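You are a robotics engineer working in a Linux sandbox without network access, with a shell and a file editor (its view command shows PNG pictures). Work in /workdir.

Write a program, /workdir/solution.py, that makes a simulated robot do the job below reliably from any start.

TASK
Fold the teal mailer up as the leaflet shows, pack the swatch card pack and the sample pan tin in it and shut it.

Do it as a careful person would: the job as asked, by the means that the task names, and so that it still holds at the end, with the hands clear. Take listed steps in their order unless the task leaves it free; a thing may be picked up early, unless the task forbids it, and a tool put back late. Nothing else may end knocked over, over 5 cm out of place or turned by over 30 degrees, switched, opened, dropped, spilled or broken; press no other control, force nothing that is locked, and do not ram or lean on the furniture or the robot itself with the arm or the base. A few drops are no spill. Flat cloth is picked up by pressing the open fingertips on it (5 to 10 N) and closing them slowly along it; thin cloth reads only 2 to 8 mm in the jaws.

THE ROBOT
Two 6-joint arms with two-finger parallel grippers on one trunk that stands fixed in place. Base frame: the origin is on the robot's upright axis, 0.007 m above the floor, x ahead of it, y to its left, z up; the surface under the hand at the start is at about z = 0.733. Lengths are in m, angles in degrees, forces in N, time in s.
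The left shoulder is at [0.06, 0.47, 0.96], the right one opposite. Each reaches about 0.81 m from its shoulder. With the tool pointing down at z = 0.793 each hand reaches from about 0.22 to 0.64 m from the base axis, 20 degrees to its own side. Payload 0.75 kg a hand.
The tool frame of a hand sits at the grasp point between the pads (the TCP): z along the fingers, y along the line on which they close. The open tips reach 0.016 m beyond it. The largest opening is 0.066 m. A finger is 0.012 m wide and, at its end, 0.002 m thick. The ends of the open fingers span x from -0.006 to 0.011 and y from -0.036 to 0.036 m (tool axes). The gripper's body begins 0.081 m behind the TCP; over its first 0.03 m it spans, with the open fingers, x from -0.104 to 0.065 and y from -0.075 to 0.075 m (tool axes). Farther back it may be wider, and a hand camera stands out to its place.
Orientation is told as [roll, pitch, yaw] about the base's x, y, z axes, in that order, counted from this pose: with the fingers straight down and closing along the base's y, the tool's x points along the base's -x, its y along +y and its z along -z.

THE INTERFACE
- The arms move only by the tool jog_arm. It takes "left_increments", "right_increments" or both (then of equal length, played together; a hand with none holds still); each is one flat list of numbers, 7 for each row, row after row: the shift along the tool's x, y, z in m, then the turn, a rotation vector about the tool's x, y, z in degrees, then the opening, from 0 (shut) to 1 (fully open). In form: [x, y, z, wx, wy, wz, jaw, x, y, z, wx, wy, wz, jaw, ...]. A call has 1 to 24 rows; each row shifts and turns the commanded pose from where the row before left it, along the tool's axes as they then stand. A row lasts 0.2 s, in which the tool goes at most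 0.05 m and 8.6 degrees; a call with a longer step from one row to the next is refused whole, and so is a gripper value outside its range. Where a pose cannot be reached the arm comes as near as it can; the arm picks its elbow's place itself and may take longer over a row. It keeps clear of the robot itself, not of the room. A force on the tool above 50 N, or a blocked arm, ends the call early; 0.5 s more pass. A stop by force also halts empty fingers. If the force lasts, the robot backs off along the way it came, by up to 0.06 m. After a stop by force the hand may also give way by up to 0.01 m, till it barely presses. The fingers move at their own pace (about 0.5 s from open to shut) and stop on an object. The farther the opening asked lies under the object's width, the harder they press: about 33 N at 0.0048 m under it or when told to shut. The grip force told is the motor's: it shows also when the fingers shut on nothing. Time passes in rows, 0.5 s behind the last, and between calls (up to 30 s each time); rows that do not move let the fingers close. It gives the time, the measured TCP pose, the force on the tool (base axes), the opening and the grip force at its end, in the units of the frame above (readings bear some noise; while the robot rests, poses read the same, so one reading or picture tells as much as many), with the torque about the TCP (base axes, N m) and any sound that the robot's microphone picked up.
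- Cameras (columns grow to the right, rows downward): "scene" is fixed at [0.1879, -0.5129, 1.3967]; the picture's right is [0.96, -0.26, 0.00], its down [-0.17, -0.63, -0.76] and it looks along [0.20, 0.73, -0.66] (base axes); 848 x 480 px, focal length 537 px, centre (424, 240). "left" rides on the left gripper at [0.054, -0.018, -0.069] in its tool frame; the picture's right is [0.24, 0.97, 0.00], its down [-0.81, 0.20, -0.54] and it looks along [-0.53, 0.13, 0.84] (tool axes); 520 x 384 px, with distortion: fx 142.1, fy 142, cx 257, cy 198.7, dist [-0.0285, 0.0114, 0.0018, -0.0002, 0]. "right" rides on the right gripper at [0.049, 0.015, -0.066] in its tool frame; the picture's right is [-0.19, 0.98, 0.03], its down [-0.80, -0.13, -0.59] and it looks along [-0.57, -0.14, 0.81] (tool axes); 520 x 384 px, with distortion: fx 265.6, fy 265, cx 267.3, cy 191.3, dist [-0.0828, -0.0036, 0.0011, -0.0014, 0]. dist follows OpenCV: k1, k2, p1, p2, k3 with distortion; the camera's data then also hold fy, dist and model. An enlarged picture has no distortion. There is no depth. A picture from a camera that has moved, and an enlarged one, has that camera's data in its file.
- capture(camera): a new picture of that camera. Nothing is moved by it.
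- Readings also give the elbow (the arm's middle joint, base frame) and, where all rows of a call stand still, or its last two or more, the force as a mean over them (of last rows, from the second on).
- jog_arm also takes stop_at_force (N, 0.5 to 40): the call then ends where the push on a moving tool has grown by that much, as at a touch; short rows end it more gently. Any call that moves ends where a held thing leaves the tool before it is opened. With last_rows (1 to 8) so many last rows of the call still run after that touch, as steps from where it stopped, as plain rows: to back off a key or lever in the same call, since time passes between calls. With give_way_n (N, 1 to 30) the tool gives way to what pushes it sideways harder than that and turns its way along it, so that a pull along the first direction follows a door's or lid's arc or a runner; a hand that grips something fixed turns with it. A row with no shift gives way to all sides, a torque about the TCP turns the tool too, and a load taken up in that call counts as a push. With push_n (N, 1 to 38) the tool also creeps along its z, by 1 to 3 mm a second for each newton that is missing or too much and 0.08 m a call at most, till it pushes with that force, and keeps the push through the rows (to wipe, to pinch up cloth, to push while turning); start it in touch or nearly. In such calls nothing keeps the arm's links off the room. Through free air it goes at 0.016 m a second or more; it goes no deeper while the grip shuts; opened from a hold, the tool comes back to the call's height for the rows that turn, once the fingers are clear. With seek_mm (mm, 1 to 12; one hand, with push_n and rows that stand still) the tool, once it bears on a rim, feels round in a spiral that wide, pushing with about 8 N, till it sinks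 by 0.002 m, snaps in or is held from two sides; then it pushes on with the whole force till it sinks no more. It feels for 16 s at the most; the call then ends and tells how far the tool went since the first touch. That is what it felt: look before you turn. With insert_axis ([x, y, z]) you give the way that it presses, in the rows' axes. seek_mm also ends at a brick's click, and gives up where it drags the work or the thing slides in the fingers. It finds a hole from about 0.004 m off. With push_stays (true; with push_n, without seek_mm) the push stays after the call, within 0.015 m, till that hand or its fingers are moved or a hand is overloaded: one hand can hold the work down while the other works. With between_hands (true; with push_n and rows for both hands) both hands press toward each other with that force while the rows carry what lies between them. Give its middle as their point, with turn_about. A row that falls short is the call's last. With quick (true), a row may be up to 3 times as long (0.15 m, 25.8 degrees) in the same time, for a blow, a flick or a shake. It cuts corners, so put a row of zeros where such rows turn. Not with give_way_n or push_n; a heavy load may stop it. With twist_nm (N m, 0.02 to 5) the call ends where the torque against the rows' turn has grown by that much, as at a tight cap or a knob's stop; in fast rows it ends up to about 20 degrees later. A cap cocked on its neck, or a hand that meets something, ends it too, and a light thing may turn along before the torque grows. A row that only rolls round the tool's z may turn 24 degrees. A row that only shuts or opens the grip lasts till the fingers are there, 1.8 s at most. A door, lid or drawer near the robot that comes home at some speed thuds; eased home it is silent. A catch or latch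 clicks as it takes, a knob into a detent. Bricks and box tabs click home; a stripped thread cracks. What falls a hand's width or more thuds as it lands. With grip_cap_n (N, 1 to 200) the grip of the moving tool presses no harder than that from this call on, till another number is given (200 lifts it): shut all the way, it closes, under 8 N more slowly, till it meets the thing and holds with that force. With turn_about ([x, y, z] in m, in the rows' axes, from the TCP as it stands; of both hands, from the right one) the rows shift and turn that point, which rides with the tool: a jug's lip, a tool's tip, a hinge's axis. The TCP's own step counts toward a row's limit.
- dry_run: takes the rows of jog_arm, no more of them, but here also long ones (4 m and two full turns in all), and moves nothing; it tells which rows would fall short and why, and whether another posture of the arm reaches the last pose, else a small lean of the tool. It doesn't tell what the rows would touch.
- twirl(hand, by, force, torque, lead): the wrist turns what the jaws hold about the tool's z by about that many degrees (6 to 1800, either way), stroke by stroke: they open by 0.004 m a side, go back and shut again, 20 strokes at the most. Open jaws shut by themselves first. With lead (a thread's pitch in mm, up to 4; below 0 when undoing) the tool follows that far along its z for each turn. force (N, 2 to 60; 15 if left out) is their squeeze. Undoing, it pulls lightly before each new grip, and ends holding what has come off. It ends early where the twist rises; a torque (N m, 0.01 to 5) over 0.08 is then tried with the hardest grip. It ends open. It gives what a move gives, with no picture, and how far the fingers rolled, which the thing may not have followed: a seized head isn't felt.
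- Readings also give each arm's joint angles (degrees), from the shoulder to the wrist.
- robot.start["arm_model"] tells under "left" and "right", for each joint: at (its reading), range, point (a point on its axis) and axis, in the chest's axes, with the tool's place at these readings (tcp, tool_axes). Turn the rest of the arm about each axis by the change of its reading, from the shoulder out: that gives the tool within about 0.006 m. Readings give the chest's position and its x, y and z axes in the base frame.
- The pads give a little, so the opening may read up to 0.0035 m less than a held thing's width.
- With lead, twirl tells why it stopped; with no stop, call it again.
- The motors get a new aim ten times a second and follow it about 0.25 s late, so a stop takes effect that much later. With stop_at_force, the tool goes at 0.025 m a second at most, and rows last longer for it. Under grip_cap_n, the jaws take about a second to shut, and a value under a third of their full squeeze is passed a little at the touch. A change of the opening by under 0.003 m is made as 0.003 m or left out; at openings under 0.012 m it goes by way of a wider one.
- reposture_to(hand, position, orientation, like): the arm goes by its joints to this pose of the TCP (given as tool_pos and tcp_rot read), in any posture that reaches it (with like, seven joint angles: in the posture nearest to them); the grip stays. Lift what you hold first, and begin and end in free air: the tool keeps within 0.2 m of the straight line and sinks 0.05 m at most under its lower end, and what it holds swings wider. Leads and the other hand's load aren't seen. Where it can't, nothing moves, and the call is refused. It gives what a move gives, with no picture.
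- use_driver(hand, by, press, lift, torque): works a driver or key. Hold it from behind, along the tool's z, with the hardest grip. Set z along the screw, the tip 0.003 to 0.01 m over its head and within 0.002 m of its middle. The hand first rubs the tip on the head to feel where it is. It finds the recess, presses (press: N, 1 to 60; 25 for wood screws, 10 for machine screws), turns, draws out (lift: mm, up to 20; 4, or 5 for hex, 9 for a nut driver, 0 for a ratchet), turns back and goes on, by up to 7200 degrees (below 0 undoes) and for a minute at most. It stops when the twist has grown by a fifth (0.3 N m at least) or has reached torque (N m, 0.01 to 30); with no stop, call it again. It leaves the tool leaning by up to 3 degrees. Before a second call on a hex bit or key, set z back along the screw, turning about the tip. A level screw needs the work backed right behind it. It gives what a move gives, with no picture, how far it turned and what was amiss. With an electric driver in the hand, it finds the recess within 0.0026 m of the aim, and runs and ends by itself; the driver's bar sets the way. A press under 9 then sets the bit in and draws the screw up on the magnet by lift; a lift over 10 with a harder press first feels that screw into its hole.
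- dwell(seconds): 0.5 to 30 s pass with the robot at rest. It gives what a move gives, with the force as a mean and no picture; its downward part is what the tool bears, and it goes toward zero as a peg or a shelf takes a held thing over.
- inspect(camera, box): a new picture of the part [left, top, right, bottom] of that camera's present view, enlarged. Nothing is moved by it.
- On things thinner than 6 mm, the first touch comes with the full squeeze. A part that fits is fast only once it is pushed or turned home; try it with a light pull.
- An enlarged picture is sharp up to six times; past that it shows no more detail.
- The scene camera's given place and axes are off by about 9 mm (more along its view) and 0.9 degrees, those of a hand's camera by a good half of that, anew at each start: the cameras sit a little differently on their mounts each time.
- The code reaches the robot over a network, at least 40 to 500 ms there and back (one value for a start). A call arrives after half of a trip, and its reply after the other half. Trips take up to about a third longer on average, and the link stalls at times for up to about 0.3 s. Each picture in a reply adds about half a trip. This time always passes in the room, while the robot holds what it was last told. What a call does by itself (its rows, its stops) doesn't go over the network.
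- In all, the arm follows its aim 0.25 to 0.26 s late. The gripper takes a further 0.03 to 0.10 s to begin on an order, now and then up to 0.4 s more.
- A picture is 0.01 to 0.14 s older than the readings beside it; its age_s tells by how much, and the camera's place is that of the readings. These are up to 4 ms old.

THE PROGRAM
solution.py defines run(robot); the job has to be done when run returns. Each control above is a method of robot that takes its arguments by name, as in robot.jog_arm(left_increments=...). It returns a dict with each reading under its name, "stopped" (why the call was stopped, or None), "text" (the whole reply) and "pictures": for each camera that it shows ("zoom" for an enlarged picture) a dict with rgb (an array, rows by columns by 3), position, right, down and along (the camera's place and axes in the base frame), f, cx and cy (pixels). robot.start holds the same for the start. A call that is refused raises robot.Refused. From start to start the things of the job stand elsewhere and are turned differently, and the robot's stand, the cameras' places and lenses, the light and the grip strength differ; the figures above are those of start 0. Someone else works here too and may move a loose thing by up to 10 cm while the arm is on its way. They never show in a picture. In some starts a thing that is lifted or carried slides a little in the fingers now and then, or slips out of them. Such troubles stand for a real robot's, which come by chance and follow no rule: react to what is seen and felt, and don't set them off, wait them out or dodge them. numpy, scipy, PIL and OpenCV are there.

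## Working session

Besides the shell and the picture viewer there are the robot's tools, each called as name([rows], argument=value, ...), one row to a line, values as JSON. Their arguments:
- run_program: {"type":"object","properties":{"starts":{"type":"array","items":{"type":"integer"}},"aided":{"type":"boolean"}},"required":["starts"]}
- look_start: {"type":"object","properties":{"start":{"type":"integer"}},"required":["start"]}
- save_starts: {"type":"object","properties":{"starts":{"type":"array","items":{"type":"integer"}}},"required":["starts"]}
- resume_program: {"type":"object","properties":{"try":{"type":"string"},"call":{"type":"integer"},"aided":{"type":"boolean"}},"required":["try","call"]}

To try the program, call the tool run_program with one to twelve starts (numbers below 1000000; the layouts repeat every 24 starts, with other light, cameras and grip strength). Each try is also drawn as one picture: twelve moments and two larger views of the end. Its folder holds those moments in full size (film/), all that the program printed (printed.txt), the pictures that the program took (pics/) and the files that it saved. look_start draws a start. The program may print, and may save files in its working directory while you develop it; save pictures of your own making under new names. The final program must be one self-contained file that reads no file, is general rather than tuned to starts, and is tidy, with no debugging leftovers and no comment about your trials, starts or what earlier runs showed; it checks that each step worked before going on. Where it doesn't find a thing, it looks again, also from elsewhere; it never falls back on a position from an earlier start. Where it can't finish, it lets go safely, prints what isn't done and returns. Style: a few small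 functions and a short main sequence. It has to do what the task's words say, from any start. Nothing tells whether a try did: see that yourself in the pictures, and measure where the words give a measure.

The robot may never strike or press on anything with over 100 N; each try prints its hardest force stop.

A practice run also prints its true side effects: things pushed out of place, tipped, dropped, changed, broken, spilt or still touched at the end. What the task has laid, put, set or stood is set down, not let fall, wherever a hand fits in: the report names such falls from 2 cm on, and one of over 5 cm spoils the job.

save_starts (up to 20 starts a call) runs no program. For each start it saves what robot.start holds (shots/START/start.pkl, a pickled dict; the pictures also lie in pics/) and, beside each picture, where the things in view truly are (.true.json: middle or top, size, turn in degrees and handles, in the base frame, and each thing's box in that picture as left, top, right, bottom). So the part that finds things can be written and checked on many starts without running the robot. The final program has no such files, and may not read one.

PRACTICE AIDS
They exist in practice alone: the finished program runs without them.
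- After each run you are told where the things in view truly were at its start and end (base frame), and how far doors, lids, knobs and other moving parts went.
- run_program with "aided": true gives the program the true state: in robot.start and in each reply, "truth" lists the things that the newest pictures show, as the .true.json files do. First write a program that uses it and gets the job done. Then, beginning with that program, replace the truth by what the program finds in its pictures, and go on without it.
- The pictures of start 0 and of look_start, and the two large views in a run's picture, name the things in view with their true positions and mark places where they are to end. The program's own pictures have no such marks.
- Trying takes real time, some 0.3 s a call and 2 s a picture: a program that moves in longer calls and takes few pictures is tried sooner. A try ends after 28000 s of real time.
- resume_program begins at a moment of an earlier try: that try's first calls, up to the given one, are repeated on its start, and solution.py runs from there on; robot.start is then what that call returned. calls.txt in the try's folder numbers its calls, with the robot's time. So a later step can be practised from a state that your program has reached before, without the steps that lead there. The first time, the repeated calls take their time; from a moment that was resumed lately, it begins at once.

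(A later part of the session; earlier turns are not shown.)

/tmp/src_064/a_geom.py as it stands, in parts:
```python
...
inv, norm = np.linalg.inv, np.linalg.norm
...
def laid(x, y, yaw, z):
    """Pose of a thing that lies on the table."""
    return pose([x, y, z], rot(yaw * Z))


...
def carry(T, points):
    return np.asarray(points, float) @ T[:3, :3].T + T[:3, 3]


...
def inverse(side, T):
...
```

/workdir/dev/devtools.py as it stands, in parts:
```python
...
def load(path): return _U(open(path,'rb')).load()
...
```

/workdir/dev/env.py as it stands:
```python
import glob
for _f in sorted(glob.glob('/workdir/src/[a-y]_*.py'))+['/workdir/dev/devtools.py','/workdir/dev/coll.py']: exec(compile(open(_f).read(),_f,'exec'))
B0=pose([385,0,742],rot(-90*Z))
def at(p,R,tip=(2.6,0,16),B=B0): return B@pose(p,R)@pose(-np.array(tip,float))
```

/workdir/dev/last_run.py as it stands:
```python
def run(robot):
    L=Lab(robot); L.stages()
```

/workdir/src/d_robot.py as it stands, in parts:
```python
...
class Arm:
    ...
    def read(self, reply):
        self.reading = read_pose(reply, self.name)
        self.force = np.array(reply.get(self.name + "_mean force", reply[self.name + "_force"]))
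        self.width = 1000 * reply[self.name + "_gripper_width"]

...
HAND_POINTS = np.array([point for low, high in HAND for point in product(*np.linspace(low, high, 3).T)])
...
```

```bash
cd /workdir && cat > dev/region2.py <<'E'
# joint slack of each step of a traced run if the mailer stood elsewhere
import sys; exec(open('/workdir/dev/env.py').read())
f=open(sys.argv[1]+'/moves.pkl','rb'); S={}
while True:
    try: n,paths,hands,(B1,A1),(B2,A2)=pickle.load(f)
    except EOFError: break
    w=n.split()[1].split(':')[0]
    if w in('look_for_items','pick','drag','probe','slide','move_aside','set_down','pack_items','free_hands','push','work'): continue
    for h,p in paths.items(): S.setdefault((w,h),[]).extend(inv(B1)@T for T,_ in (p[-1:] if len(p)>30 else p[::-5]))
def js(s,T):
    q=inverse(s,T); P=carry(T,HAND_POINTS); return min(70-q[1],q[2]-15,175-max(abs(q[2:])),126-q[4],(P[:,::2]-[173,833]).max(1).min())
C=[(385,0,-90),(368,0,-90),(404,0,-90),(385,-25,-90),(385,25,-90),(385,0,-94),(385,0,-86)]
print(C)
for (w,h),L in S.items():
    v=[min(js(h,laid(*c,732)@T) for T in L) for c in C]
    if min(v)<7: print(w,'RL'[h<0],np.round(v).astype(int))
E
python3 dev/region2.py runs/065_start18; for n in 2 13 15 18; do echo "== $n"; awk '/CK shut/{c=1} c' runs/065_start$n/steps.txt | cut -c1-120 | head -7; done; grep -h '!!.*stop\|free_h' runs/065_start18/steps.txt | cut -c1-160
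```

```text
[(385, 0, -90), (368, 0, -90), (404, 0, -90), (385, -25, -90), (385, 25, -90), (385, 0, -94), (385, 0, -86)]
start_wall L [ 8 11  3  5 10  3 12]
let_go R [ 7  4 10  7  7  1 13]
overbend_wall L [17  9 16 14 20 16  6]
hold_front R [ 8  6 11  8  9  3 14]
stand_back_wall R [ 4  7  0  6  1  8 -1]
== 2
CK shut 735 t2265
738 hold_lid R q88
746 hold_lid L q89 back=91 lid=50 tuck=86
764 tuck_in R q87 lid=74 tuck=67
776 tuck_in R q86
788 tuck_in R q86
788 free_hands the step 'tuck in' didn't work @shut:1529 work:1497
== 13
CK shut 762 t2176
765 hold_lid R q90
772 hold_lid L q87 back=91 lid=46 tuck=88
790 tuck_in R q89 d [-1 -2 -1] lid=75 tuck=67
802 tuck_in R q89
814 tuck_in R q89 d [-2 -2 0]
814 free_hands the step 'tuck in' didn't work @shut:1529 work:1497
== 15
CK shut 696 t2041
699 hold_lid R q90
705 hold_lid L q88 back=91 lid=48 tuck=82
722 tuck_in R q87 d [-1 -2 0] lid=75 tuck=67
734 tuck_in R q90
746 tuck_in R q86
746 free_hands the step 'tuck in' didn't work @shut:1529 work:1497
== 18
CK shut 748 t2152
 !! 749 stops so far: 1, the hardest at 54 N
 !! 750 stops so far: 1, the hardest at 54 N
751 hold_lid R q90 d [-2 -1 0]
 !! 752 stops so far: 1, the hardest at 54 N
 !! 753 stops so far: 1, the hardest at 54 N
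 !! 754 stops so far: 1, the hardest at 54 N
 !! 87 stops so far: 1, the hardest at 54 N | stopped in row 8 (left hand): the force on the tool passed its limit at 54 N (the readings are from after the stop
87 free_hands stopped in row 8 (left hand): the force on the tool passed i @drag:1385 slide:1366
 !! 88 stops so far: 1, the hardest at 54 N
 !! 89 stops so far: 1, the hardest at 54 N
 !! 90 stops so far: 1, the hardest at 54 N
 !! 91 stops so far: 1, the hardest at 54 N
 !! 92 stops so far: 1, the hardest at 54 N
 !! 93 stops so far: 1, the hardest at 54 N
 !! 94 stops so far: 1, the hardest at 54 N
 !! 96 stops so far: 1, the hardest at 54 N
 !! 97 stops so far: 1, the hardest at 54 N
 !! 99 stops so far: 1, the hardest at 54 N
 !! 102 stops so far: 1, the hardest at 54 N
 !! 105 stops so far: 1, the hardest at 54 N
 !! 108 stops so far: 1, the hardest at 54 N
 !! 109 stops so far: 1, the hardest at 54 N
 !! 110 stops so far: 1, the hardest at 54 N
 !! 111 stops so far: 1, the hardest at 54 N
 !! 113 stops so far: 1, the hardest at 54 N
 !! 114 stops so far: 1, the hardest at 54 N
 !! 115 stops so far: 1, the hardest at 54 N
 !! 116 stops so far: 1, the hardest at 54 N
 !! 117 stops so far: 1, the hardest at 54 N
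 !! 118 stops so far: 1, the hardest at 54 N
 !! 119 stops so far: 1, the hardest at 54 N
 !! 120 stops so far: 1, the hardest at 54 N
 !! 121 stops so far: 1, the hardest at 54 N
 !! 122 stops so far: 1, the hardest at 54 N
 !! 123 stops so far: 1, the hardest at 54 N
 !! 124 stops so far: 1, the hardest at 54 N
 !! 125 stops so far: 1, the hardest at 54 N
 !! 126 stops so far: 1, the hardest at 54 N
 !! 127 stops so far: 1, the hardest at 54 N
 !! 128 stops so far: 1, the hardest at 54 N
 !! 129 stops so far: 1, the hardest at 54 N
 !! 132 stops so far: 1, the hardest at 54 N
 !! 135 stops so far: 1, the hardest at 54 N
 !! 138 stops so far: 1, the hardest at 54 N
 !! 141 stops so far: 1, the hardest at 54 N
 !! 142 stops so far: 1, the hardest at 54 N
 !! 143 stops so far: 1, the hardest at 54 N
 !! 144 stops so far: 1, the hardest at 54 N
 !! 145 stops so far: 1, the hardest at 54 N
 !! 147 stops so far: 1, the hardest at 54 N
 !! 150 stops so far: 1, the hardest at 54 N
 !! 153 stops so far: 1, the hardest at 54 N
 !! 156 stops so far: 1, the hardest at 54 N
 !! 157 stops so far: 1, the hardest at 54 N
 !! 158 stops so far: 1, the hardest at 54 N
 !! 159 stops so far: 1, the hardest at 54 N
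 !! 160 stops so far: 1, the hardest at 54 N
 !! 161 stops so far: 1, the hardest at 54 N
 !! 162 stops so far: 1, the hardest at 54 N
 !! 163 stops so far: 1, the hardest at 54 N
 !! 164 stops so far: 1, the hardest at 54 N
 !! 165 stops so far: 1, the hardest at 54 N
 !! 167 stops so far: 1, the hardest at 54 N
 !! 168 stops so far: 1, the hardest at 54 N
 !! 169 stops so far: 1, the hardest at 54 N
 !! 170 stops so far: 1, the hardest at 54 N
 !! 171 stops so far: 1, the hardest at 54 N
 !! 172 stops so far: 1, the hardest at 54 N
 !! 173 stops so far: 1, the hardest at 54 N
 !! 174 stops so far: 1, the hardest at 54 N
 !! 175 stops so far: 1, the hardest at 54 N
 !! 177 stops so far: 1, the hardest at 54 N
 !! 178 stops so far: 1, the hardest at 54 N
 !! 179 stops so far: 1, the hardest at 54 N
 !! 181 stops so far: 1, the hardest at 54 N
 !! 182 stops so far: 1, the hardest at 54 N
 !! 183 stops so far: 1, the hardest at 54 N
 !! 184 stops so far: 1, the hardest at 54 N
 !! 185 stops so far: 1, the hardest at 54 N
 !! 186 stops so far: 1, the hardest at 54 N
 !! 187 stops so far: 1, the hardest at 54 N
 !! 188 stops so far: 1, the hardest at 54 N
 !! 189 stops so far: 1, the hardest at 54 N
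 !! 191 stops so far: 1, the hardest at 54 N
 !! 192 stops so far: 1, the hardest at 54 N
 !! 193 stops so far: 1, the hardest at 54 N
 !! 194 stops so far: 1, the hardest at 54 N
 !! 195 stops so far: 1, the hardest at 54 N
 !! 197 stops so far: 1, the hardest at 54 N
 !! 198 stops so far: 1, the hardest at 54 N
 !! 199 stops so far: 1, the hardest at 54 N
 !! 200 stops so far: 1, the hardest at 54 N
 !! 201 stops so far: 1, the hardest at 54 N
 !! 202 stops so far: 1, the hardest at 54 N
 !! 203 stops so far: 1, the hardest at 54 N
 !! 205 stops so far: 1, the hardest at 54 N
 !! 208 stops so far: 1, the hardest at 54 N
 !! 211 stops so far: 1, the hardest at 54 N
 !! 214 stops so far: 1, the hardest at 54 N
 !! 215 stops so far: 1, the hardest at 54 N
 !! 216 stops so far: 1, the hardest at 54 N
 !! 217 stops so far: 1, the hardest at 54 N
 !! 219 stops so far: 1, the hardest at 54 N
 !! 220 stops so far: 1, the hardest at 54 N
 !! 221 stops so far: 1, the hardest at 54 N
 !! 222 stops so far: 1, the hardest at 54 N
 !! 223 stops so far: 1, the hardest at 54 N
 !! 224 stops so far: 1, the hardest at 54 N
 !! 225 stops so far: 1, the hardest at 54 N
 !! 226 stops so far: 1, the hardest at 54 N
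 !! 227 stops so far: 1, the hardest at 54 N
 !! 230 stops so far: 1, the hardest at 54 N
 !! 233 stops so far: 1, the hardest at 54 N
 !! 236 stops so far: 1, the hardest at 54 N
 !! 237 stops so far: 1, the hardest at 54 N
 !! 238 stops so far: 1, the hardest at 54 N
 !! 239 stops so far: 1, the hardest at 54 N
 !! 240 stops so far: 1, the hardest at 54 N
 !! 242 stops so far: 1, the hardest at 54 N
 !! 245 stops so far: 1, the hardest at 54 N
 !! 248 stops so far: 1, the hardest at 54 N
 !! 251 stops so far: 1, the hardest at 54 N
 !! 252 stops so far: 1, the hardest at 54 N
 !! 253 stops so far: 1, the hardest at 54 N
 !! 254 stops so far: 1, the hardest at 54 N
 !! 255 stops so far: 1, the hardest at 54 N
 !! 256 stops so far: 1, the hardest at 54 N
 !! 257 stops so far: 1, the hardest at 54 N
 !! 258 stops so far: 1, the hardest at 54 N
 !! 259 stops so far: 1, the hardest at 54 N
 !! 260 stops so far: 1, the hardest at 54 N
 !! 261 stops so far: 1, the hardest at 54 N
 !! 262 stops so far: 1, the hardest at 54 N
 !! 264 stops so far: 1, the hardest at 54 N
 !! 265 stops so far: 1, the hardest at 54 N
 !! 266 stops so far: 1, the hardest at 54 N
 !! 267 stops so far: 1, the hardest at 54 N
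 !! 268 stops so far: 1, the hardest at 54 N
 !! 269 stops so far: 1, the hardest at 54 N
 !! 270 stops so far: 1, the hardest at 54 N
 !! 271 stops so far: 1, the hardest at 54 N
 !! 272 stops so far: 1, the hardest at 54 N
 !! 273 stops so far: 1, the hardest at 54 N
 !! 274 stops so far: 1, the hardest at 54 N
 !! 275 stops so far: 1, the hardest at 54 N
 !! 277 stops so far: 1, the hardest at 54 N
 !! 278 stops so far: 1, the hardest at 54 N
 !! 279 stops so far: 1, the hardest at 54 N
 !! 281 stops so far: 1, the hardest at 54 N
 !! 282 stops so far: 1, the hardest at 54 N
 !! 283 stops so far: 1, the hardest at 54 N
 !! 284 stops so far: 1, the hardest at 54 N
 !! 285 stops so far: 1, the hardest at 54 N
 !! 286 stops so far: 1, the hardest at 54 N
 !! 287 stops so far: 1, the hardest at 54 N
 !! 288 stops so far: 1, the hardest at 54 N
 !! 289 stops so far: 1, the hardest at 54 N
 !! 291 stops so far: 1, the hardest at 54 N
 !! 292 stops so far: 1, the hardest at 54 N
 !! 293 stops so far: 1, the hardest at 54 N
 !! 294 stops so far: 1, the hardest at 54 N
 !! 295 stops so far: 1, the hardest at 54 N
 !! 297 stops so far: 1, the hardest at 54 N
 !! 298 stops so far: 1, the hardest at 54 N
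 !! 299 stops so far: 1, the hardest at 54 N
 !! 300 stops so far: 1, the hardest at 54 N
 !! 301 stops so far: 1, the hardest at 54 N
 !! 302 stops so far: 1, the hardest at 54 N
 !! 303 stops so far: 1, the hardest at 54 N
 !! 304 stops so far: 1, the hardest at 54 N
 !! 305 stops so far: 1, the hardest at 54 N
 !! 307 stops so far: 1, the hardest at 54 N
 !! 308 stops so far: 1, the hardest at 54 N
 !! 309 stops so far: 1, the hardest at 54 N
 !! 310 stops so far: 1, the hardest at 54 N
 !! 311 stops so far: 1, the hardest at 54 N
 !! 312 stops so far: 1, the hardest at 54 N
 !! 313 stops so far: 1, the hardest at 54 N
 !! 314 stops so far: 1, the hardest at 54 N
 !! 316 stops so far: 1, the hardest at 54 N
 !! 317 stops so far: 1, the hardest at 54 N
 !! 318 stops so far: 1, the hardest at 54 N
 !! 319 stops so far: 1, the hardest at 54 N
 !! 320 stops so far: 1, the hardest at 54 N
 !! 321 stops so far: 1, the hardest at 54 N
 !! 322 stops so far: 1, the hardest at 54 N
 !! 323 stops so far: 1, the hardest at 54 N
 !! 325 stops so far: 1, the hardest at 54 N
 !! 326 stops so far: 1, the hardest at 54 N
 !! 327 stops so far: 1, the hardest at 54 N
 !! 328 stops so far: 1, the hardest at 54 N
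 !! 329 stops so far: 1, the hardest at 54 N
 !! 330 stops so far: 1, the hardest at 54 N
 !! 331 stops so far: 1, the hardest at 54 N
 !! 333 stops so far: 1, the hardest at 54 N
 !! 334 stops so far: 1, the hardest at 54 N
 !! 335 stops so far: 1, the hardest at 54 N
 !! 336 stops so far: 1, the hardest at 54 N
 !! 338 stops so far: 1, the hardest at 54 N
 !! 339 stops so far: 1, the hardest at 54 N
 !! 340 stops so far: 1, the hardest at 54 N
 !! 341 stops so far: 1, the hardest at 54 N
 !! 343 stops so far: 1, the hardest at 54 N
 !! 344 stops so far: 1, the hardest at 54 N
 !! 345 stops so far: 1, the hardest at 54 N
 !! 346 stops so far: 1, the hardest at 54 N
 !! 348 stops so far: 1, the hardest at 54 N
 !! 349 stops so far: 1, the hardest at 54 N
 !! 350 stops so far: 1, the hardest at 54 N
 !! 351 stops so far: 1, the hardest at 54 N
 !! 353 stops so far: 1, the hardest at 54 N
 !! 354 stops so far: 1, the hardest at 54 N
 !! 355 stops so far: 1, the hardest at 54 N
 !! 356 stops so far: 1, the hardest at 54 N
 !! 357 stops so far: 1, the hardest at 54 N
 !! 358 stops so far: 1, the hardest at 54 N
 !! 359 stops so far: 1, the hardest at 54 N
 !! 361 stops so far: 1, the hardest at 54 N
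 !! 362 stops so far: 1, the hardest at 54 N
 !! 363 stops so far: 1, the hardest at 54 N
 !! 364 stops so far: 1, the hardest at 54 N
 !! 365 stops so far: 1, the hardest at 54 N
 !! 366 stops so far: 1, the hardest at 54 N
 !! 367 stops so far: 1, the hardest at 54 N
 !! 368 stops so far: 1, the hardest at 54 N
 !! 370 stops so far: 1, the hardest at 54 N
 !! 371 stops so far: 1, the hardest at 54 N
 !! 372 stops so far: 1, the hardest at 54 N
 !! 373 stops so far: 1, the hardest at 54 N
 !! 375 stops so far: 1, the hardest at 54 N
 !! 376 stops so far: 1, the hardest at 54 N
 !! 377 stops so far: 1, the hardest at 54 N
 !! 378 stops so far: 1, the hardest at 54 N
 !! 380 stops so far: 1, the hardest at 54 N
 !! 381 stops so far: 1, the hardest at 54 N
 !! 382 stops so far: 1, the hardest at 54 N
 !! 383 stops so far: 1, the hardest at 54 N
 !! 385 stops so far: 1, the hardest at 54 N
 !! 386 stops so far: 1, the hardest at 54 N
 !! 387 stops so far: 1, the hardest at 54 N
 !! 388 stops so far: 1, the hardest at 54 N
 !! 390 stops so far: 1, the hardest at 54 N
 !! 391 stops so far: 1, the hardest at 54 N
 !! 392 stops so far: 1, the hardest at 54 N
 !! 393 stops so far: 1, the hardest at 54 N
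 !! 394 stops so far: 1, the hardest at 54 N
 !! 395 stops so far: 1, the hardest at 54 N
 !! 396 stops so far: 1, the hardest at 54 N
 !! 397 stops so far: 1, the hardest at 54 N
 !! 398 stops so far: 1, the hardest at 54 N
 !! 400 stops so far: 1, the hardest at 54 N
 !! 401 stops so far: 1, the hardest at 54 N
 !! 402 stops so far: 1, the hardest at 54 N
 !! 403 stops so far: 1, the hardest at 54 N
 !! 404 stops so far: 1, the hardest at 54 N
 !! 405 stops so far: 1, the hardest at 54 N
 !! 406 stops so far: 1, the hardest at 54 N
 !! 407 stops so far: 1, the hardest at 54 N
 !! 408 stops so far: 1, the hardest at 54 N
 !! 409 stops so far: 1, the hardest at 54 N
 !! 411 stops so far: 1, the hardest at 54 N
 !! 412 stops so far: 1, the hardest at 54 N
 !! 414 stops so far: 1, the hardest at 54 N
 !! 415 stops so far: 1, the hardest at 54 N
 !! 416 stops so far: 1, the hardest at 54 N
 !! 417 stops so far: 1, the hardest at 54 N
 !! 418 stops so far: 1, the hardest at 54 N
 !! 419 stops so far: 1, the hardest at 54 N
 !! 421 stops so far: 1, the hardest at 54 N
 !! 422 stops so far: 1, the hardest at 54 N
 !! 423 stops so far: 1, the hardest at 54 N
 !! 425 stops so far: 1, the hardest at 54 N
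 !! 426 stops so far: 1, the hardest at 54 N
 !! 427 stops so far: 1, the hardest at 54 N
 !! 428 stops so far: 1, the hardest at 54 N
 !! 429 stops so far: 1, the hardest at 54 N
 !! 430 stops so far: 1, the hardest at 54 N
 !! 431 stops so far: 1, the hardest at 54 N
 !! 432 stops so far: 1, the hardest at 54 N
 !! 434 stops so far: 1, the hardest at 54 N
 !! 435 stops so far: 1, the hardest at 54 N
 !! 436 stops so far: 1, the hardest at 54 N
 !! 437 stops so far: 1, the hardest at 54 N
 !! 438 stops so far: 1, the hardest at 54 N
 !! 439 stops so far: 1, the hardest at 54 N
 !! 440 stops so far: 1, the hardest at 54 N
 !! 441 stops so far: 1, the hardest at 54 N
 !! 442 stops so far: 1, the hardest at 54 N
 !! 443 stops so far: 1, the hardest at 54 N
 !! 444 stops so far: 1, the hardest at 54 N
 !! 445 stops so far: 1, the hardest at 54 N
 !! 446 stops so far: 1, the hardest at 54 N
 !! 447 heard: click | stops so far: 1, the hardest at 54 N
 !! 448 stops so far: 1, the hardest at 54 N
 !! 449 stops so far: 1, the hardest at 54 N
 !! 450 stops so far: 1, the hardest at 54 N
 !! 451 stops so far: 1, the hardest at 54 N
 !! 452 stops so far: 1, the hardest at 54 N
 !! 454 stops so far: 1, the hardest at 54 N
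 !! 455 stops so far: 1, the hardest at 54 N
 !! 456 stops so far: 1, the hardest at 54 N
 !! 457 stops so far: 1, the hardest at 54 N
 !! 458 stops so far: 1, the hardest at 54 N
 !! 459 stops so far: 1, the hardest at 54 N
 !! 460 stops so far: 1, the hardest at 54 N
 !! 462 stops so far: 1, the hardest at 54 N
 !! 463 stops so far: 1, the hardest at 54 N
 !! 464 stops so far: 1, the hardest at 54 N
 !! 465 stops so far: 1, the hardest at 54 N
 !! 466 stops so far: 1, the hardest at 54 N
 !! 467 stops so far: 1, the hardest at 54 N
 !! 469 stops so far: 1, the hardest at 54 N
 !! 470 stops so far: 1, the hardest at 54 N
 !! 471 stops so far: 1, the hardest at 54 N
 !! 472 stops so far: 1, the hardest at 54 N
 !! 473 stops so far: 1, the hardest at 54 N
 !! 474 stops so far: 1, the hardest at 54 N
 !! 475 stops so far: 1, the hardest at 54 N
 !! 476 stops so far: 1, the hardest at 54 N
 !! 477 stops so far: 1, the hardest at 54 N
 !! 478 stops so far: 1, the hardest at 54 N
 !! 480 stops so far: 1, the hardest at 54 N
 !! 481 stops so far: 1, the hardest at 54 N
 !! 482 stops so far: 1, the hardest at 54 N
 !! 483 stops so far: 1, the hardest at 54 N
 !! 484 stops so far: 1, the hardest at 54 N
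 !! 485 stops so far: 1, the hardest at 54 N
 !! 486 stops so far: 1, the hardest at 54 N
 !! 487 stops so far: 1, the hardest at 54 N
 !! 488 stops so far: 1, the hardest at 54 N
 !! 490 stops so far: 1, the hardest at 54 N
 !! 491 stops so far: 1, the hardest at 54 N
 !! 493 stops so far: 1, the hardest at 54 N
 !! 494 stops so far: 1, the hardest at 54 N
 !! 495 stops so far: 1, the hardest at 54 N
 !! 496 stops so far: 1, the hardest at 54 N
 !! 497 stops so far: 1, the hardest at 54 N
 !! 498 stops so far: 1, the hardest at 54 N
 !! 499 stops so far: 1, the hardest at 54 N
 !! 500 stops so far: 1, the hardest at 54 N
 !! 502 stops so far: 1, the hardest at 54 N
 !! 503 stops so far: 1, the hardest at 54 N
 !! 505 stops so far: 1, the hardest at 54 N
 !! 506 stops so far: 1, the hardest at 54 N
 !! 507 stops so far: 1, the hardest at 54 N
 !! 508 stops so far: 1, the hardest at 54 N
 !! 509 stops so far: 1, the hardest at 54 N
 !! 510 stops so far: 1, the hardest at 54 N
 !! 511 stops so far: 1, the hardest at 54 N
 !! 512 stops so far: 1, the hardest at 54 N
 !! 513 stops so far: 1, the hardest at 54 N
 !! 514 stops so far: 1, the hardest at 54 N
 !! 515 stops so far: 1, the hardest at 54 N
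 !! 516 stops so far: 1, the hardest at 54 N
 !! 518 stops so far: 1, the hardest at 54 N
 !! 519 stops so far: 1, the hardest at 54 N
 !! 521 stops so far: 1, the hardest at 54 N
 !! 522 stops so far: 1, the hardest at 54 N
 !! 523 stops so far: 1, the hardest at 54 N
 !! 524 stops so far: 1, the hardest at 54 N
 !! 525 stops so far: 1, the hardest at 54 N
 !! 527 stops so far: 1, the hardest at 54 N
 !! 528 stops so far: 1, the hardest at 54 N
 !! 529 stops so far: 1, the hardest at 54 N
 !! 531 stops so far: 1, the hardest at 54 N
 !! 532 stops so far: 1, the hardest at 54 N
 !! 533 stops so far: 1, the hardest at 54 N
 !! 534 stops so far: 1, the hardest at 54 N
 !! 535 stops so far: 1, the hardest at 54 N
 !! 536 stops so far: 1, the hardest at 54 N
 !! 538 stops so far: 1, the hardest at 54 N
 !! 539 stops so far: 1, the hardest at 54 N
 !! 540 stops so far: 1, the hardest at 54 N
 !! 541 stops so far: 1, the hardest at 54 N
 !! 542 stops so far: 1, the hardest at 54 N
 !! 543 stops so far: 1, the hardest at 54 N
 !! 544 stops so far: 1, the hardest at 54 N
 !! 545 stops so far: 1, the hardest at 54 N
 !! 546 stops so far: 1, the hardest at 54 N
 !! 547 stops so far: 1, the hardest at 54 N
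 !! 548 stops so far: 1, the hardest at 54 N
 !! 549 stops so far: 1, the hardest at 54 N
 !! 550 stops so far: 1, the hardest at 54 N
 !! 551 heard: click | stops so far: 1, the hardest at 54 N
 !! 552 stops so far: 1, the hardest at 54 N
 !! 553 stops so far: 1, the hardest at 54 N
 !! 554 stops so far: 1, the hardest at 54 N
 !! 555 stops so far: 1, the hardest at 54 N
 !! 556 stops so far: 1, the hardest at 54 N
 !! 558 stops so far: 1, the hardest at 54 N
 !! 559 stops so far: 1, the hardest at 54 N
 !! 560 stops so far: 1, the hardest at 54 N
 !! 561 stops so far: 1, the hardest at 54 N
 !! 562 stops so far: 1, the hardest at 54 N
 !! 563 stops so far: 1, the hardest at 54 N
 !! 564 stops so far: 1, the hardest at 54 N
 !! 565 stops so far: 1, the hardest at 54 N
 !! 567 stops so far: 1, the hardest at 54 N
 !! 568 stops so far: 1, the hardest at 54 N
 !! 569 stops so far: 1, the hardest at 54 N
 !! 570 stops so far: 1, the hardest at 54 N
 !! 571 stops so far: 1, the hardest at 54 N
 !! 572 stops so far: 1, the hardest at 54 N
 !! 573 stops so far: 1, the hardest at 54 N
 !! 574 stops so far: 1, the hardest at 54 N
 !! 576 stops so far: 1, the hardest at 54 N
 !! 579 stops so far: 1, the hardest at 54 N
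 !! 582 stops so far: 1, the hardest at 54 N
 !! 585 stops so far: 1, the hardest at 54 N
 !! 586 stops so far: 1, the hardest at 54 N
 !! 587 stops so far: 1, the hardest at 54 N
 !! 589 stops so far: 1, the hardest at 54 N
 !! 590 stops so far: 1, the hardest at 54 N
 !! 591 stops so far: 1, the hardest at 54 N
 !! 592 stops so far: 1, the hardest at 54 N
 !! 593 stops so far: 1, the hardest at 54 N
 !! 595 stops so far: 1, the hardest at 54 N
 !! 596 stops so far: 1, the hardest at 54 N
 !! 597 stops so far: 1, the hardest at 54 N
 !! 598 stops so far: 1, the hardest at 54 N
 !! 599 stops so far: 1, the hardest at 54 N
 !! 600 stops so far: 1, the hardest at 54 N
 !! 601 stops so far: 1, the hardest at 54 N
 !! 602 stops so far: 1, the hardest at 54 N
 !! 603 stops so far: 1, the hardest at 54 N
 !! 604 stops so far: 1, the hardest at 54 N
 !! 605 stops so far: 1, the hardest at 54 N
 !! 606 stops so far: 1, the hardest at 54 N
 !! 607 stops so far: 1, the hardest at 54 N
 !! 608 stops so far: 1, the hardest at 54 N
 !! 609 stops so far: 1, the hardest at 54 N
 !! 610 stops so far: 1, the hardest at 54 N
 !! 611 stops so far: 1, the hardest at 54 N
 !! 612 stops so far: 1, the hardest at 54 N
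 !! 613 stops so far: 1, the hardest at 54 N
 !! 614 stops so far: 1, the hardest at 54 N
 !! 615 stops so far: 1, the hardest at 54 N
 !! 616 stops so far: 1, the hardest at 54 N
 !! 617 stops so far: 1, the hardest at 54 N
 !! 618 stops so far: 1, the hardest at 54 N
 !! 620 stops so far: 1, the hardest at 54 N
 !! 623 stops so far: 1, the hardest at 54 N
 !! 626 stops so far: 1, the hardest at 54 N
 !! 629 stops so far: 1, the hardest at 54 N
 !! 630 stops so far: 1, the hardest at 54 N
 !! 631 stops so far: 1, the hardest at 54 N
 !! 633 stops so far: 1, the hardest at 54 N
 !! 634 stops so far: 1, the hardest at 54 N
 !! 635 stops so far: 1, the hardest at 54 N
 !! 636 stops so far: 1, the hardest at 54 N
 !! 637 stops so far: 1, the hardest at 54 N
 !! 639 stops so far: 1, the hardest at 54 N
 !! 640 stops so far: 1, the hardest at 54 N
 !! 641 stops so far: 1, the hardest at 54 N
 !! 642 stops so far: 1, the hardest at 54 N
 !! 643 stops so far: 1, the hardest at 54 N
 !! 644 stops so far: 1, the hardest at 54 N
 !! 645 stops so far: 1, the hardest at 54 N
 !! 646 stops so far: 1, the hardest at 54 N
 !! 647 stops so far: 1, the hardest at 54 N
 !! 648 stops so far: 1, the hardest at 54 N
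 !! 649 stops so far: 1, the hardest at 54 N
 !! 650 stops so far: 1, the hardest at 54 N
 !! 651 stops so far: 1, the hardest at 54 N
 !! 652 stops so far: 1, the hardest at 54 N
 !! 653 stops so far: 1, the hardest at 54 N
 !! 654 stops so far: 1, the hardest at 54 N
 !! 655 stops so far: 1, the hardest at 54 N
 !! 656 stops so far: 1, the hardest at 54 N
 !! 657 stops so far: 1, the hardest at 54 N
 !! 658 stops so far: 1, the hardest at 54 N
 !! 659 stops so far: 1, the hardest at 54 N
 !! 660 stops so far: 1, the hardest at 54 N
 !! 662 stops so far: 1, the hardest at 54 N
 !! 665 stops so far: 1, the hardest at 54 N
 !! 668 stops so far: 1, the hardest at 54 N
 !! 671 stops so far: 1, the hardest at 54 N
 !! 672 stops so far: 1, the hardest at 54 N
 !! 673 stops so far: 1, the hardest at 54 N
 !! 674 stops so far: 1, the hardest at 54 N
 !! 676 stops so far: 1, the hardest at 54 N
 !! 677 stops so far: 1, the hardest at 54 N
 !! 678 stops so far: 1, the hardest at 54 N
 !! 679 stops so far: 1, the hardest at 54 N
 !! 680 stops so far: 1, the hardest at 54 N
 !! 681 stops so far: 1, the hardest at 54 N
 !! 682 stops so far: 1, the hardest at 54 N
 !! 683 stops so far: 1, the hardest at 54 N
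 !! 684 stops so far: 1, the hardest at 54 N
 !! 685 stops so far: 1, the hardest at 54 N
 !! 686 stops so far: 1, the hardest at 54 N
 !! 687 stops so far: 1, the hardest at 54 N
 !! 689 stops so far: 1, the hardest at 54 N
 !! 690 stops so far: 1, the hardest at 54 N
 !! 691 stops so far: 1, the hardest at 54 N
 !! 692 stops so far: 1, the hardest at 54 N
 !! 693 stops so far: 1, the hardest at 54 N
 !! 694 stops so far: 1, the hardest at 54 N
 !! 695 stops so far: 1, the hardest at 54 N
 !! 696 stops so far: 1, the hardest at 54 N
 !! 697 stops so far: 1, the hardest at 54 N
 !! 698 stops so far: 1, the hardest at 54 N
 !! 700 stops so far: 1, the hardest at 54 N
 !! 701 stops so far: 1, the hardest at 54 N
 !! 702 stops so far: 1, the hardest at 54 N
 !! 703 stops so far: 1, the hardest at 54 N
 !! 704 stops so far: 1, the hardest at 54 N
 !! 706 stops so far: 1, the hardest at 54 N
 !! 707 stops so far: 1, the hardest at 54 N
 !! 708 stops so far: 1, the hardest at 54 N
 !! 709 stops so far: 1, the hardest at 54 N
 !! 710 stops so far: 1, the hardest at 54 N
 !! 712 stops so far: 1, the hardest at 54 N
 !! 713 stops so far: 1, the hardest at 54 N
 !! 714 stops so far: 1, the hardest at 54 N
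 !! 716 stops so far: 1, the hardest at 54 N
 !! 717 stops so far: 1, the hardest at 54 N
 !! 718 stops so far: 1, the hardest at 54 N
 !! 719 stops so far: 1, the hardest at 54 N
 !! 720 stops so far: 1, the hardest at 54 N
 !! 721 stops so far: 1, the hardest at 54 N
 !! 723 stops so far: 1, the hardest at 54 N
 !! 724 stops so far: 1, the hardest at 54 N
 !! 725 stops so far: 1, the hardest at 54 N
 !! 726 stops so far: 1, the hardest at 54 N
 !! 727 stops so far: 1, the hardest at 54 N
 !! 728 stops so far: 1, the hardest at 54 N
 !! 729 stops so far: 1, the hardest at 54 N
 !! 730 stops so far: 1, the hardest at 54 N
 !! 731 stops so far: 1, the hardest at 54 N
 !! 733 stops so far: 1, the hardest at 54 N
 !! 734 stops so far: 1, the hardest at 54 N
 !! 735 stops so far: 1, the hardest at 54 N
 !! 736 stops so far: 1, the hardest at 54 N
 !! 737 stops so far: 1, the hardest at 54 N
 !! 739 stops so far: 1, the hardest at 54 N
 !! 740 stops so far: 1, the hardest at 54 N
 !! 741 stops so far: 1, the hardest at 54 N
 !! 743 stops so far: 1, the hardest at 54 N
 !! 744 stops so far: 1, the hardest at 54 N
 !! 745 stops so far: 1, the hardest at 54 N
 !! 746 stops so far: 1, the hardest at 54 N
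 !! 747 stops so far: 1, the hardest at 54 N
 !! 748 stops so far: 1, the hardest at 54 N
 !! 749 stops so far: 1, the hardest at 54 N
 !! 750 stops so far: 1, the hardest at 54 N
 !! 752 stops so far: 1, the hardest at 54 N
 !! 753 stops so far: 1, the hardest at 54 N
 !! 754 stops so far: 1, the hardest at 54 N
 !! 755 stops so far: 1, the hardest at 54 N
 !! 756 stops so far: 1, the hardest at 54 N
 !! 758 stops so far: 1, the hardest at 54 N
 !! 759 stops so far: 1, the hardest at 54 N
 !! 760 stops so far: 1, the hardest at 54 N
 !! 761 stops so far: 1, the hardest at 54 N
 !! 762 stops so far: 1, the hardest at 54 N
 !! 763 stops so far: 1, the hardest at 54 N
 !! 764 stops so far: 1, the hardest at 54 N
 !! 765 stops so far: 1, the hardest at 54 N
 !! 766 stops so far: 1, the hardest at 54 N
 !! 767 stops so far: 1, the hardest at 54 N
 !! 768 stops so far: 1, the hardest at 54 N
 !! 769 stops so far: 1, the hardest at 54 N
 !! 770 stops so far: 1, the hardest at 54 N
 !! 771 stops so far: 1, the hardest at 54 N
 !! 772 stops so far: 1, the hardest at 54 N
 !! 773 stops so far: 1, the hardest at 54 N
 !! 775 stops so far: 1, the hardest at 54 N
 !! 777 stops so far: 1, the hardest at 54 N
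 !! 779 stops so far: 1, the hardest at 54 N
 !! 781 stops so far: 1, the hardest at 54 N
 !! 783 stops so far: 1, the hardest at 54 N
 !! 784 stops so far: 1, the hardest at 54 N
 !! 785 stops so far: 1, the hardest at 54 N
 !! 787 stops so far: 1, the hardest at 54 N
 !! 789 stops so far: 1, the hardest at 54 N
 !! 790 stops so far: 1, the hardest at 54 N
 !! 791 stops so far: 1, the hardest at 54 N
 !! 792 stops so far: 1, the hardest at 54 N
 !! 794 stops so far: 1, the hardest at 54 N
```

```bash
cd /workdir && ls && wc -l src/*.py dev/*.py && cat mk.sh && cat lx && cat dev/devtools.py dev/tail.py
```

```text
__pycache__
dev
lg
lx
mk.sh
pics
runs
shots
solution.py
src
st
start0
view
   114 src/a_geom.py
   134 src/b_model.py
   265 src/c_vision.py
   272 src/d_robot.py
   148 src/e_moves.py
    54 src/f_walls.py
   117 src/g_sides.py
    66 src/h_lid.py
   114 src/i_items.py
   119 src/k_place.py
   101 src/l_holds.py
    34 src/m_main.py
    11 dev/a1.py
    22 dev/a2.py
    14 dev/a3.py
     7 dev/a4.py
    17 dev/audit.py
    70 dev/cal1.py
    26 dev/cal2.py
    52 dev/coll.py
     2 dev/d56.py
   138 dev/devtools.py
     4 dev/env.py
    29 dev/geom0.py
     2 dev/last_run.py
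   114 dev/lib0.py
    13 dev/looks.py
    15 dev/low.py
     9 dev/low2.py
     9 dev/mont.py
    21 dev/ortho.py
    30 dev/rect.py
    19 dev/region.py
    16 dev/region2.py
     8 dev/run054.py
    45 dev/smoke.py
    10 dev/startviews.py
    11 dev/sub.py
     6 dev/t1.py
    14 dev/t2.py
    14 dev/t3.py
    29 dev/t4.py
    23 dev/t5.py
    20 dev/t6.py
     7 dev/t7.py
    25 dev/t_items.py
    15 dev/t_map.py
    23 dev/t_plan.py
     7 dev/t_search.py
     8 dev/tail.py
    24 dev/vis.py
     9 dev/vis1.py
  2476 total
#!/bin/bash
# usage: mk.sh <<EOF (run function) EOF ; mk.sh - reuses the last one
cd /workdir; [ "$1" = "-" ] || cat > dev/last_run.py
cat src/[a-y]_*.py dev/devtools.py dev/last_run.py dev/tail.py > solution.py; python3 -m py_compile solution.py && { [ -n "$NOSMOKE" ] || python3 dev/smoke.py; }
#!/bin/bash
# lx RUN START from to
grep -v '^#' /workdir/runs/$1_start$2/log.txt | awk -v a=$3 -v b=$4 '$1>=a && $1<=b' | cut -c1-${5:-130}
import pickle, os, time, json
np.set_printoptions(precision=1,suppress=True,linewidth=200)
SHORT={'front wall':'front','back wall':'back','lid':'lid','tuck flap':'tuck'}
for _n,_s in(('right',1),('left',-1)):
    for _a,_b in(('front ear','front ear'),('back ear','back ear'),('lid wing','wing'),('outer wall','outer'),('wall top','top'),('inner wall','inner')): SHORT[_n+' '+_a]=(_b,_s)
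def nm(k): return k if isinstance(k,str) else ('R' if k[1]>0 else 'L')+{'front ear':'fe','back ear':'be'}.get(k[0],k[0][:3])
class Spy:
    def __init__(s,robot):
        s._r=robot; s.start=robot.start; s.Refused=robot.Refused; s.truth={}; s.n=0; s.t=0; s.fresh=set(); s._note(robot.start)
    def _note(s,r):
        s.t=r.get('t',s.t)
        if r.get('truth'):
            s.fresh=set()
            for t in r['truth']:
                k=t['name'].replace('teal mailer ',''); k=SHORT.get(k,k); s.truth[k]=t; s.fresh.add(k)
    def __getattr__(s,name):
        def f(**k):
            r=getattr(s._r,name)(**k); s.n+=1; s._note(r)
            if name=='jog_arm':
                x=[l for l in r['text'].split('\n') if not l.startswith(('left_','right_','chest','t:')) and 'allow' not in l]
                if x:
                    if 'left the tool' not in x[0]: step_note('  !!',s.n,' | '.join(x).replace('approached as far as the arm can','').replace('(1 is at the shoulder)','')[:170])
            return r
        return f
    def angles(s): return ' '.join(f"{nm(k)}={t['now']:.0f}{'' if k in s.fresh else '?'}" for k,t in sorted(s.truth.items(),key=lambda a:nm(a[0])) if 'now' in t and abs(t['now'])>.5)
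    def changes(s):
        old=s.__dict__.setdefault('shown',{}); out=[]
        for k,t in sorted(s.truth.items(),key=lambda a:nm(a[0])):
            if 'now' in t and abs(t['now']-old.get(k,0))>1.2: old[k]=t['now']; out.append(f"{nm(k)}={t['now']:.0f}")
        return ' '.join(out)
    def box(s):
        t=s.truth['teal mailer']; return pose(1000*np.array(t['centre'])-1.5*Z,rot(t['yaw']*Z))
class _P(pickle.Pickler):
    def persistent_id(s,o): return o.__name__ if isinstance(o,type) and globals().get(o.__name__) is o and o.__module__==__name__ else None
class _U(pickle.Unpickler):
    def persistent_load(s,n): return globals()[n]
def dump(o,path):
    with open(path,'wb') as f: _P(f).dump(o)
def load(path): return _U(open(path,'rb')).load()
def checkpoint(name,spy,rig,**kw):
    rig.move({s:a.aim for s,a in rig.arms.items()})
    r=rig.robot; rig.robot=None
    dump((rig,spy.n,spy.truth,kw),name+'.ck'); rig.robot=r
    step_note('CK',name,spy.n,f't{spy.t:.0f}')
def restore(path,spy):
    rig,spy.n,truth,kw=load('/workdir/runs/'+path+'.ck'); rig.robot=spy; spy.truth={**truth,**spy.truth}
    if type(spy._r).__name__=='Mock': spy._r.mock(rig)
    st=spy.start; first=pickle.load(open('/workdir/shots/%s/start.pkl'%path.split('/')[0].split('start')[1],'rb')); spy.start=first
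    new=Rig(spy); spy.start=st
    for a,b in((rig,new),(rig.arms[1],new.arms[1]),(rig.arms[-1],new.arms[-1])):
        for k,v in b.__dict__.items(): a.__dict__.setdefault(k,v)
    return rig,kw
VERBOSE=False
class Lab:
    def __init__(s,robot,ck=None):
        global TRACE
        s.spy=Spy(robot); s.state=None; s.t0=time.time()
        if ck: s.rig,kw=restore(ck,s.spy); s.__dict__.update(kw)
        else: s.rig=Rig(s.spy); s.B=survey(s.rig)
        s.aided=bool(s.spy.truth)
        if not hasattr(s,'T2W'): s.T2W=s.B@inv(s.spy.box()) if s.aided else None
        s.job=Job(s.rig,s.B); s.job.__dict__.update(s.state or {}); TRACE=s
    def true(s):
        if MOCK or not s.aided: return s.job.frame,dict(s.job.angles)
        return s.T2W@s.spy.box(),{**s.job.angles,**{k:t['now'] for k,t in s.spy.truth.items() if 'now' in t}}
    def item(s,name):
        t=s.spy.truth[name]; l,w,h=1000*np.array(t['size']); return s.T2W@pose(1000*np.array(t['centre'])-h/2*Z,rot((t['yaw']-90)*Z)),(w,l,h)
    def sync(s):
        B,A=s.true(); B[2,3]=s.job.frame[2,3]; s.job.frame=B; s.job.angles=A
    def zoom(s,p=(0,20,50),size=330):
        v=View(s.spy.start['pictures']['scene']) if 'scene' in s.spy.start.get('pictures',{}) else s.rig.look_from_scene()
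        v.pose=v.told@nudge(s.rig.scene_error); P=carry(s.job.frame,[p]); uv=v.project(P)[0][0]; r=size/2*537/norm(P[0]-v.pose[:3,3])
        s.spy.inspect(camera='scene',box=[int(x) for x in(*np.maximum(uv-[r*1.33,r],0),*np.minimum(uv+[r*1.33,r],v.size))])
    def ck(s,name): checkpoint(name,s.spy,s.rig,B=s.job.frame,T2W=s.T2W,state={k:v for k,v in s.job.__dict__.items() if k!='rig'})
    def stages(s,first=None,last=None):
        names=[f.__name__ for f in STAGES]
        for f in STAGES[names.index(first) if first else 0:names.index(last)+1 if last else None]:
            s.ck(f.__name__); f(s.job)
        s.zoom()
TRACE=None; TIP={1:(2.6,0,16),-1:(2.6,0,16)}
_play=Rig.play
def who(n=1):
    import traceback
    return [f'{f.name}:{f.lineno}' for f in traceback.extract_stack() if callable(globals().get(f.name)) and f.name[0]!='_' and f.name not in('who','insist','holding')][-n]
def _traced(rig,paths,**o):
    L=TRACE
    if L: before=L.true(); hands={h:(a.aim,a.jaw) for h,a in rig.arms.items()}
    ok=None
    try: _play(rig,paths,**o)
    except Trouble as e: ok=e
    if L:
        pickle.dump((f'{L.spy.n} {who()}',paths,hands,before,L.true()),open('moves.pkl','ab'))
        B=L.job.frame; D=inv(B)@L.true()[0]; i=lambda v:' '.join(f'{x:.0f}' for x in v); out=f'{L.spy.n}'
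        w=who().split(':')[0]
        if w!=L.__dict__.get('last'): out+=' ['+w+']'; L.last=w
        for h in paths:
            a=rig.arms[h]; f=lambda T:carry(inv(B)@T,TIP[h])
            out+=f" {'RL'[h<0]}({i(f(a.aim))}) e({i(f(a.now())-f(a.aim))}) F({i(a.force@B[:3,:3])}) w{a.width:.0f}"
        if L.aided: out+=f" box({i(D[:3,3])} y{rotvec(D[:3,:3])[2]:.0f} t{L.spy.truth['teal mailer']['tilt']}) "+L.spy.changes()
        print(re.sub(r'-0([ )])',r'0\1',out),*re.findall(r'heard: \w+',rig.reply['text']),file=open('log.txt','a'))
    if ok: raise ok
_fit=fit_mailer
def fit_mailer(view,frame,angles,doubts):
    L=TRACE
    if MOCK: return frame,angles,1
    F,A,q=_fit(view,frame,angles,doubts)
    if L:
        B,T=L.true(); D=place_of(inv(B)@F)
        pickle.dump(dict(n=L.spy.n,views=[(view.lens,view.pose,view.side)],prior=(frame,dict(angles)),loose=doubts,true=(B,T),hands={h:(a.now(),a.width) for h,a in L.rig.arms.items()}),open('looks.pkl','ab'))
        old=L.__dict__.setdefault('told',{}); out=[]
        for k in A:
            if abs(T[k]-old.get(k,0))>2.5 or abs(A[k]-T[k])>4 and k in doubts: out.append(f'{nm(k)}={T[k]:.0f}'+f'({A[k]-T[k]:+.0f})'*int(abs(A[k]-T[k])>2.5)); old[k]=T[k]
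        step_note(L.spy.n,who(2).split(':')[0],'RL'[view.side<0],f'q{100*q:.0f}',*(['d',D.round().astype(int)] if abs(D).max()>1.5 else []),*out)
    return F,A,q
_ov=Rig.overview
def _overview(rig,table,sides,offset):
    V=_ov(rig,table,sides,offset); L=TRACE
    if L and not MOCK:
        pickle.dump(dict(n=L.spy.n,views=[(v.lens,v.pose,v.side) for v in V],frame=L.job.frame,angles=dict(L.job.angles),true=L.true(),items=[L.item(n) for n in('swatch card pack','sample pan tin') if n in L.spy.truth]),open('over.pkl','ab'))
    return V
Rig.overview=_overview
_lr=Job.look_round
def _look_round(job,*a,**k):
    V=_lr(job,*a,**k); L=TRACE; i=lambda T:place_of(T).round().astype(int)
    if L: step_note(L.spy.n,who(2).split(':')[0],'round',i(job.frame),'err',i(inv(L.true()[0])@job.frame),*[f'{i(t.pose)}{100*t.match:.0f}' for t in job.items])
    return V
Job.look_round=_look_round
_fh=free_hands
def free_hands(job):
    step_note(TRACE.spy.n,'free_hands',LAST[0]); _fh(job)
LAST=['']
def _ti(s,m): LAST[0]=str(m)[:60]+' @'+' '.join(who(k) for k in(2,1)); Exception.__init__(s,m)
Trouble.__init__=_ti
def step_note(*a):
    t=re.sub(r'\[ ','[',re.sub(' +',' ',' '.join(map(str,a)))); print(t,file=open('steps.txt','a')); note(t)
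Rig.play=_traced
def note(*a): print('#',*a,file=open('log.txt','a'))
MOCK=False

_run=run
def run(robot):
    try: _run(robot); step_note('END',TRACE.spy.n,f't{TRACE.spy.t:.0f} real{time.time()-TRACE.t0:.0f}')
    except Exception as e:
        import traceback; step_note('TROUBLE',type(e).__name__,str(e)[:90],*[f'{f.name}:{f.lineno}' for f in traceback.extract_tb(e.__traceback__)[2:9]])
        if MOCK: raise
        if TRACE: TRACE.zoom()
```

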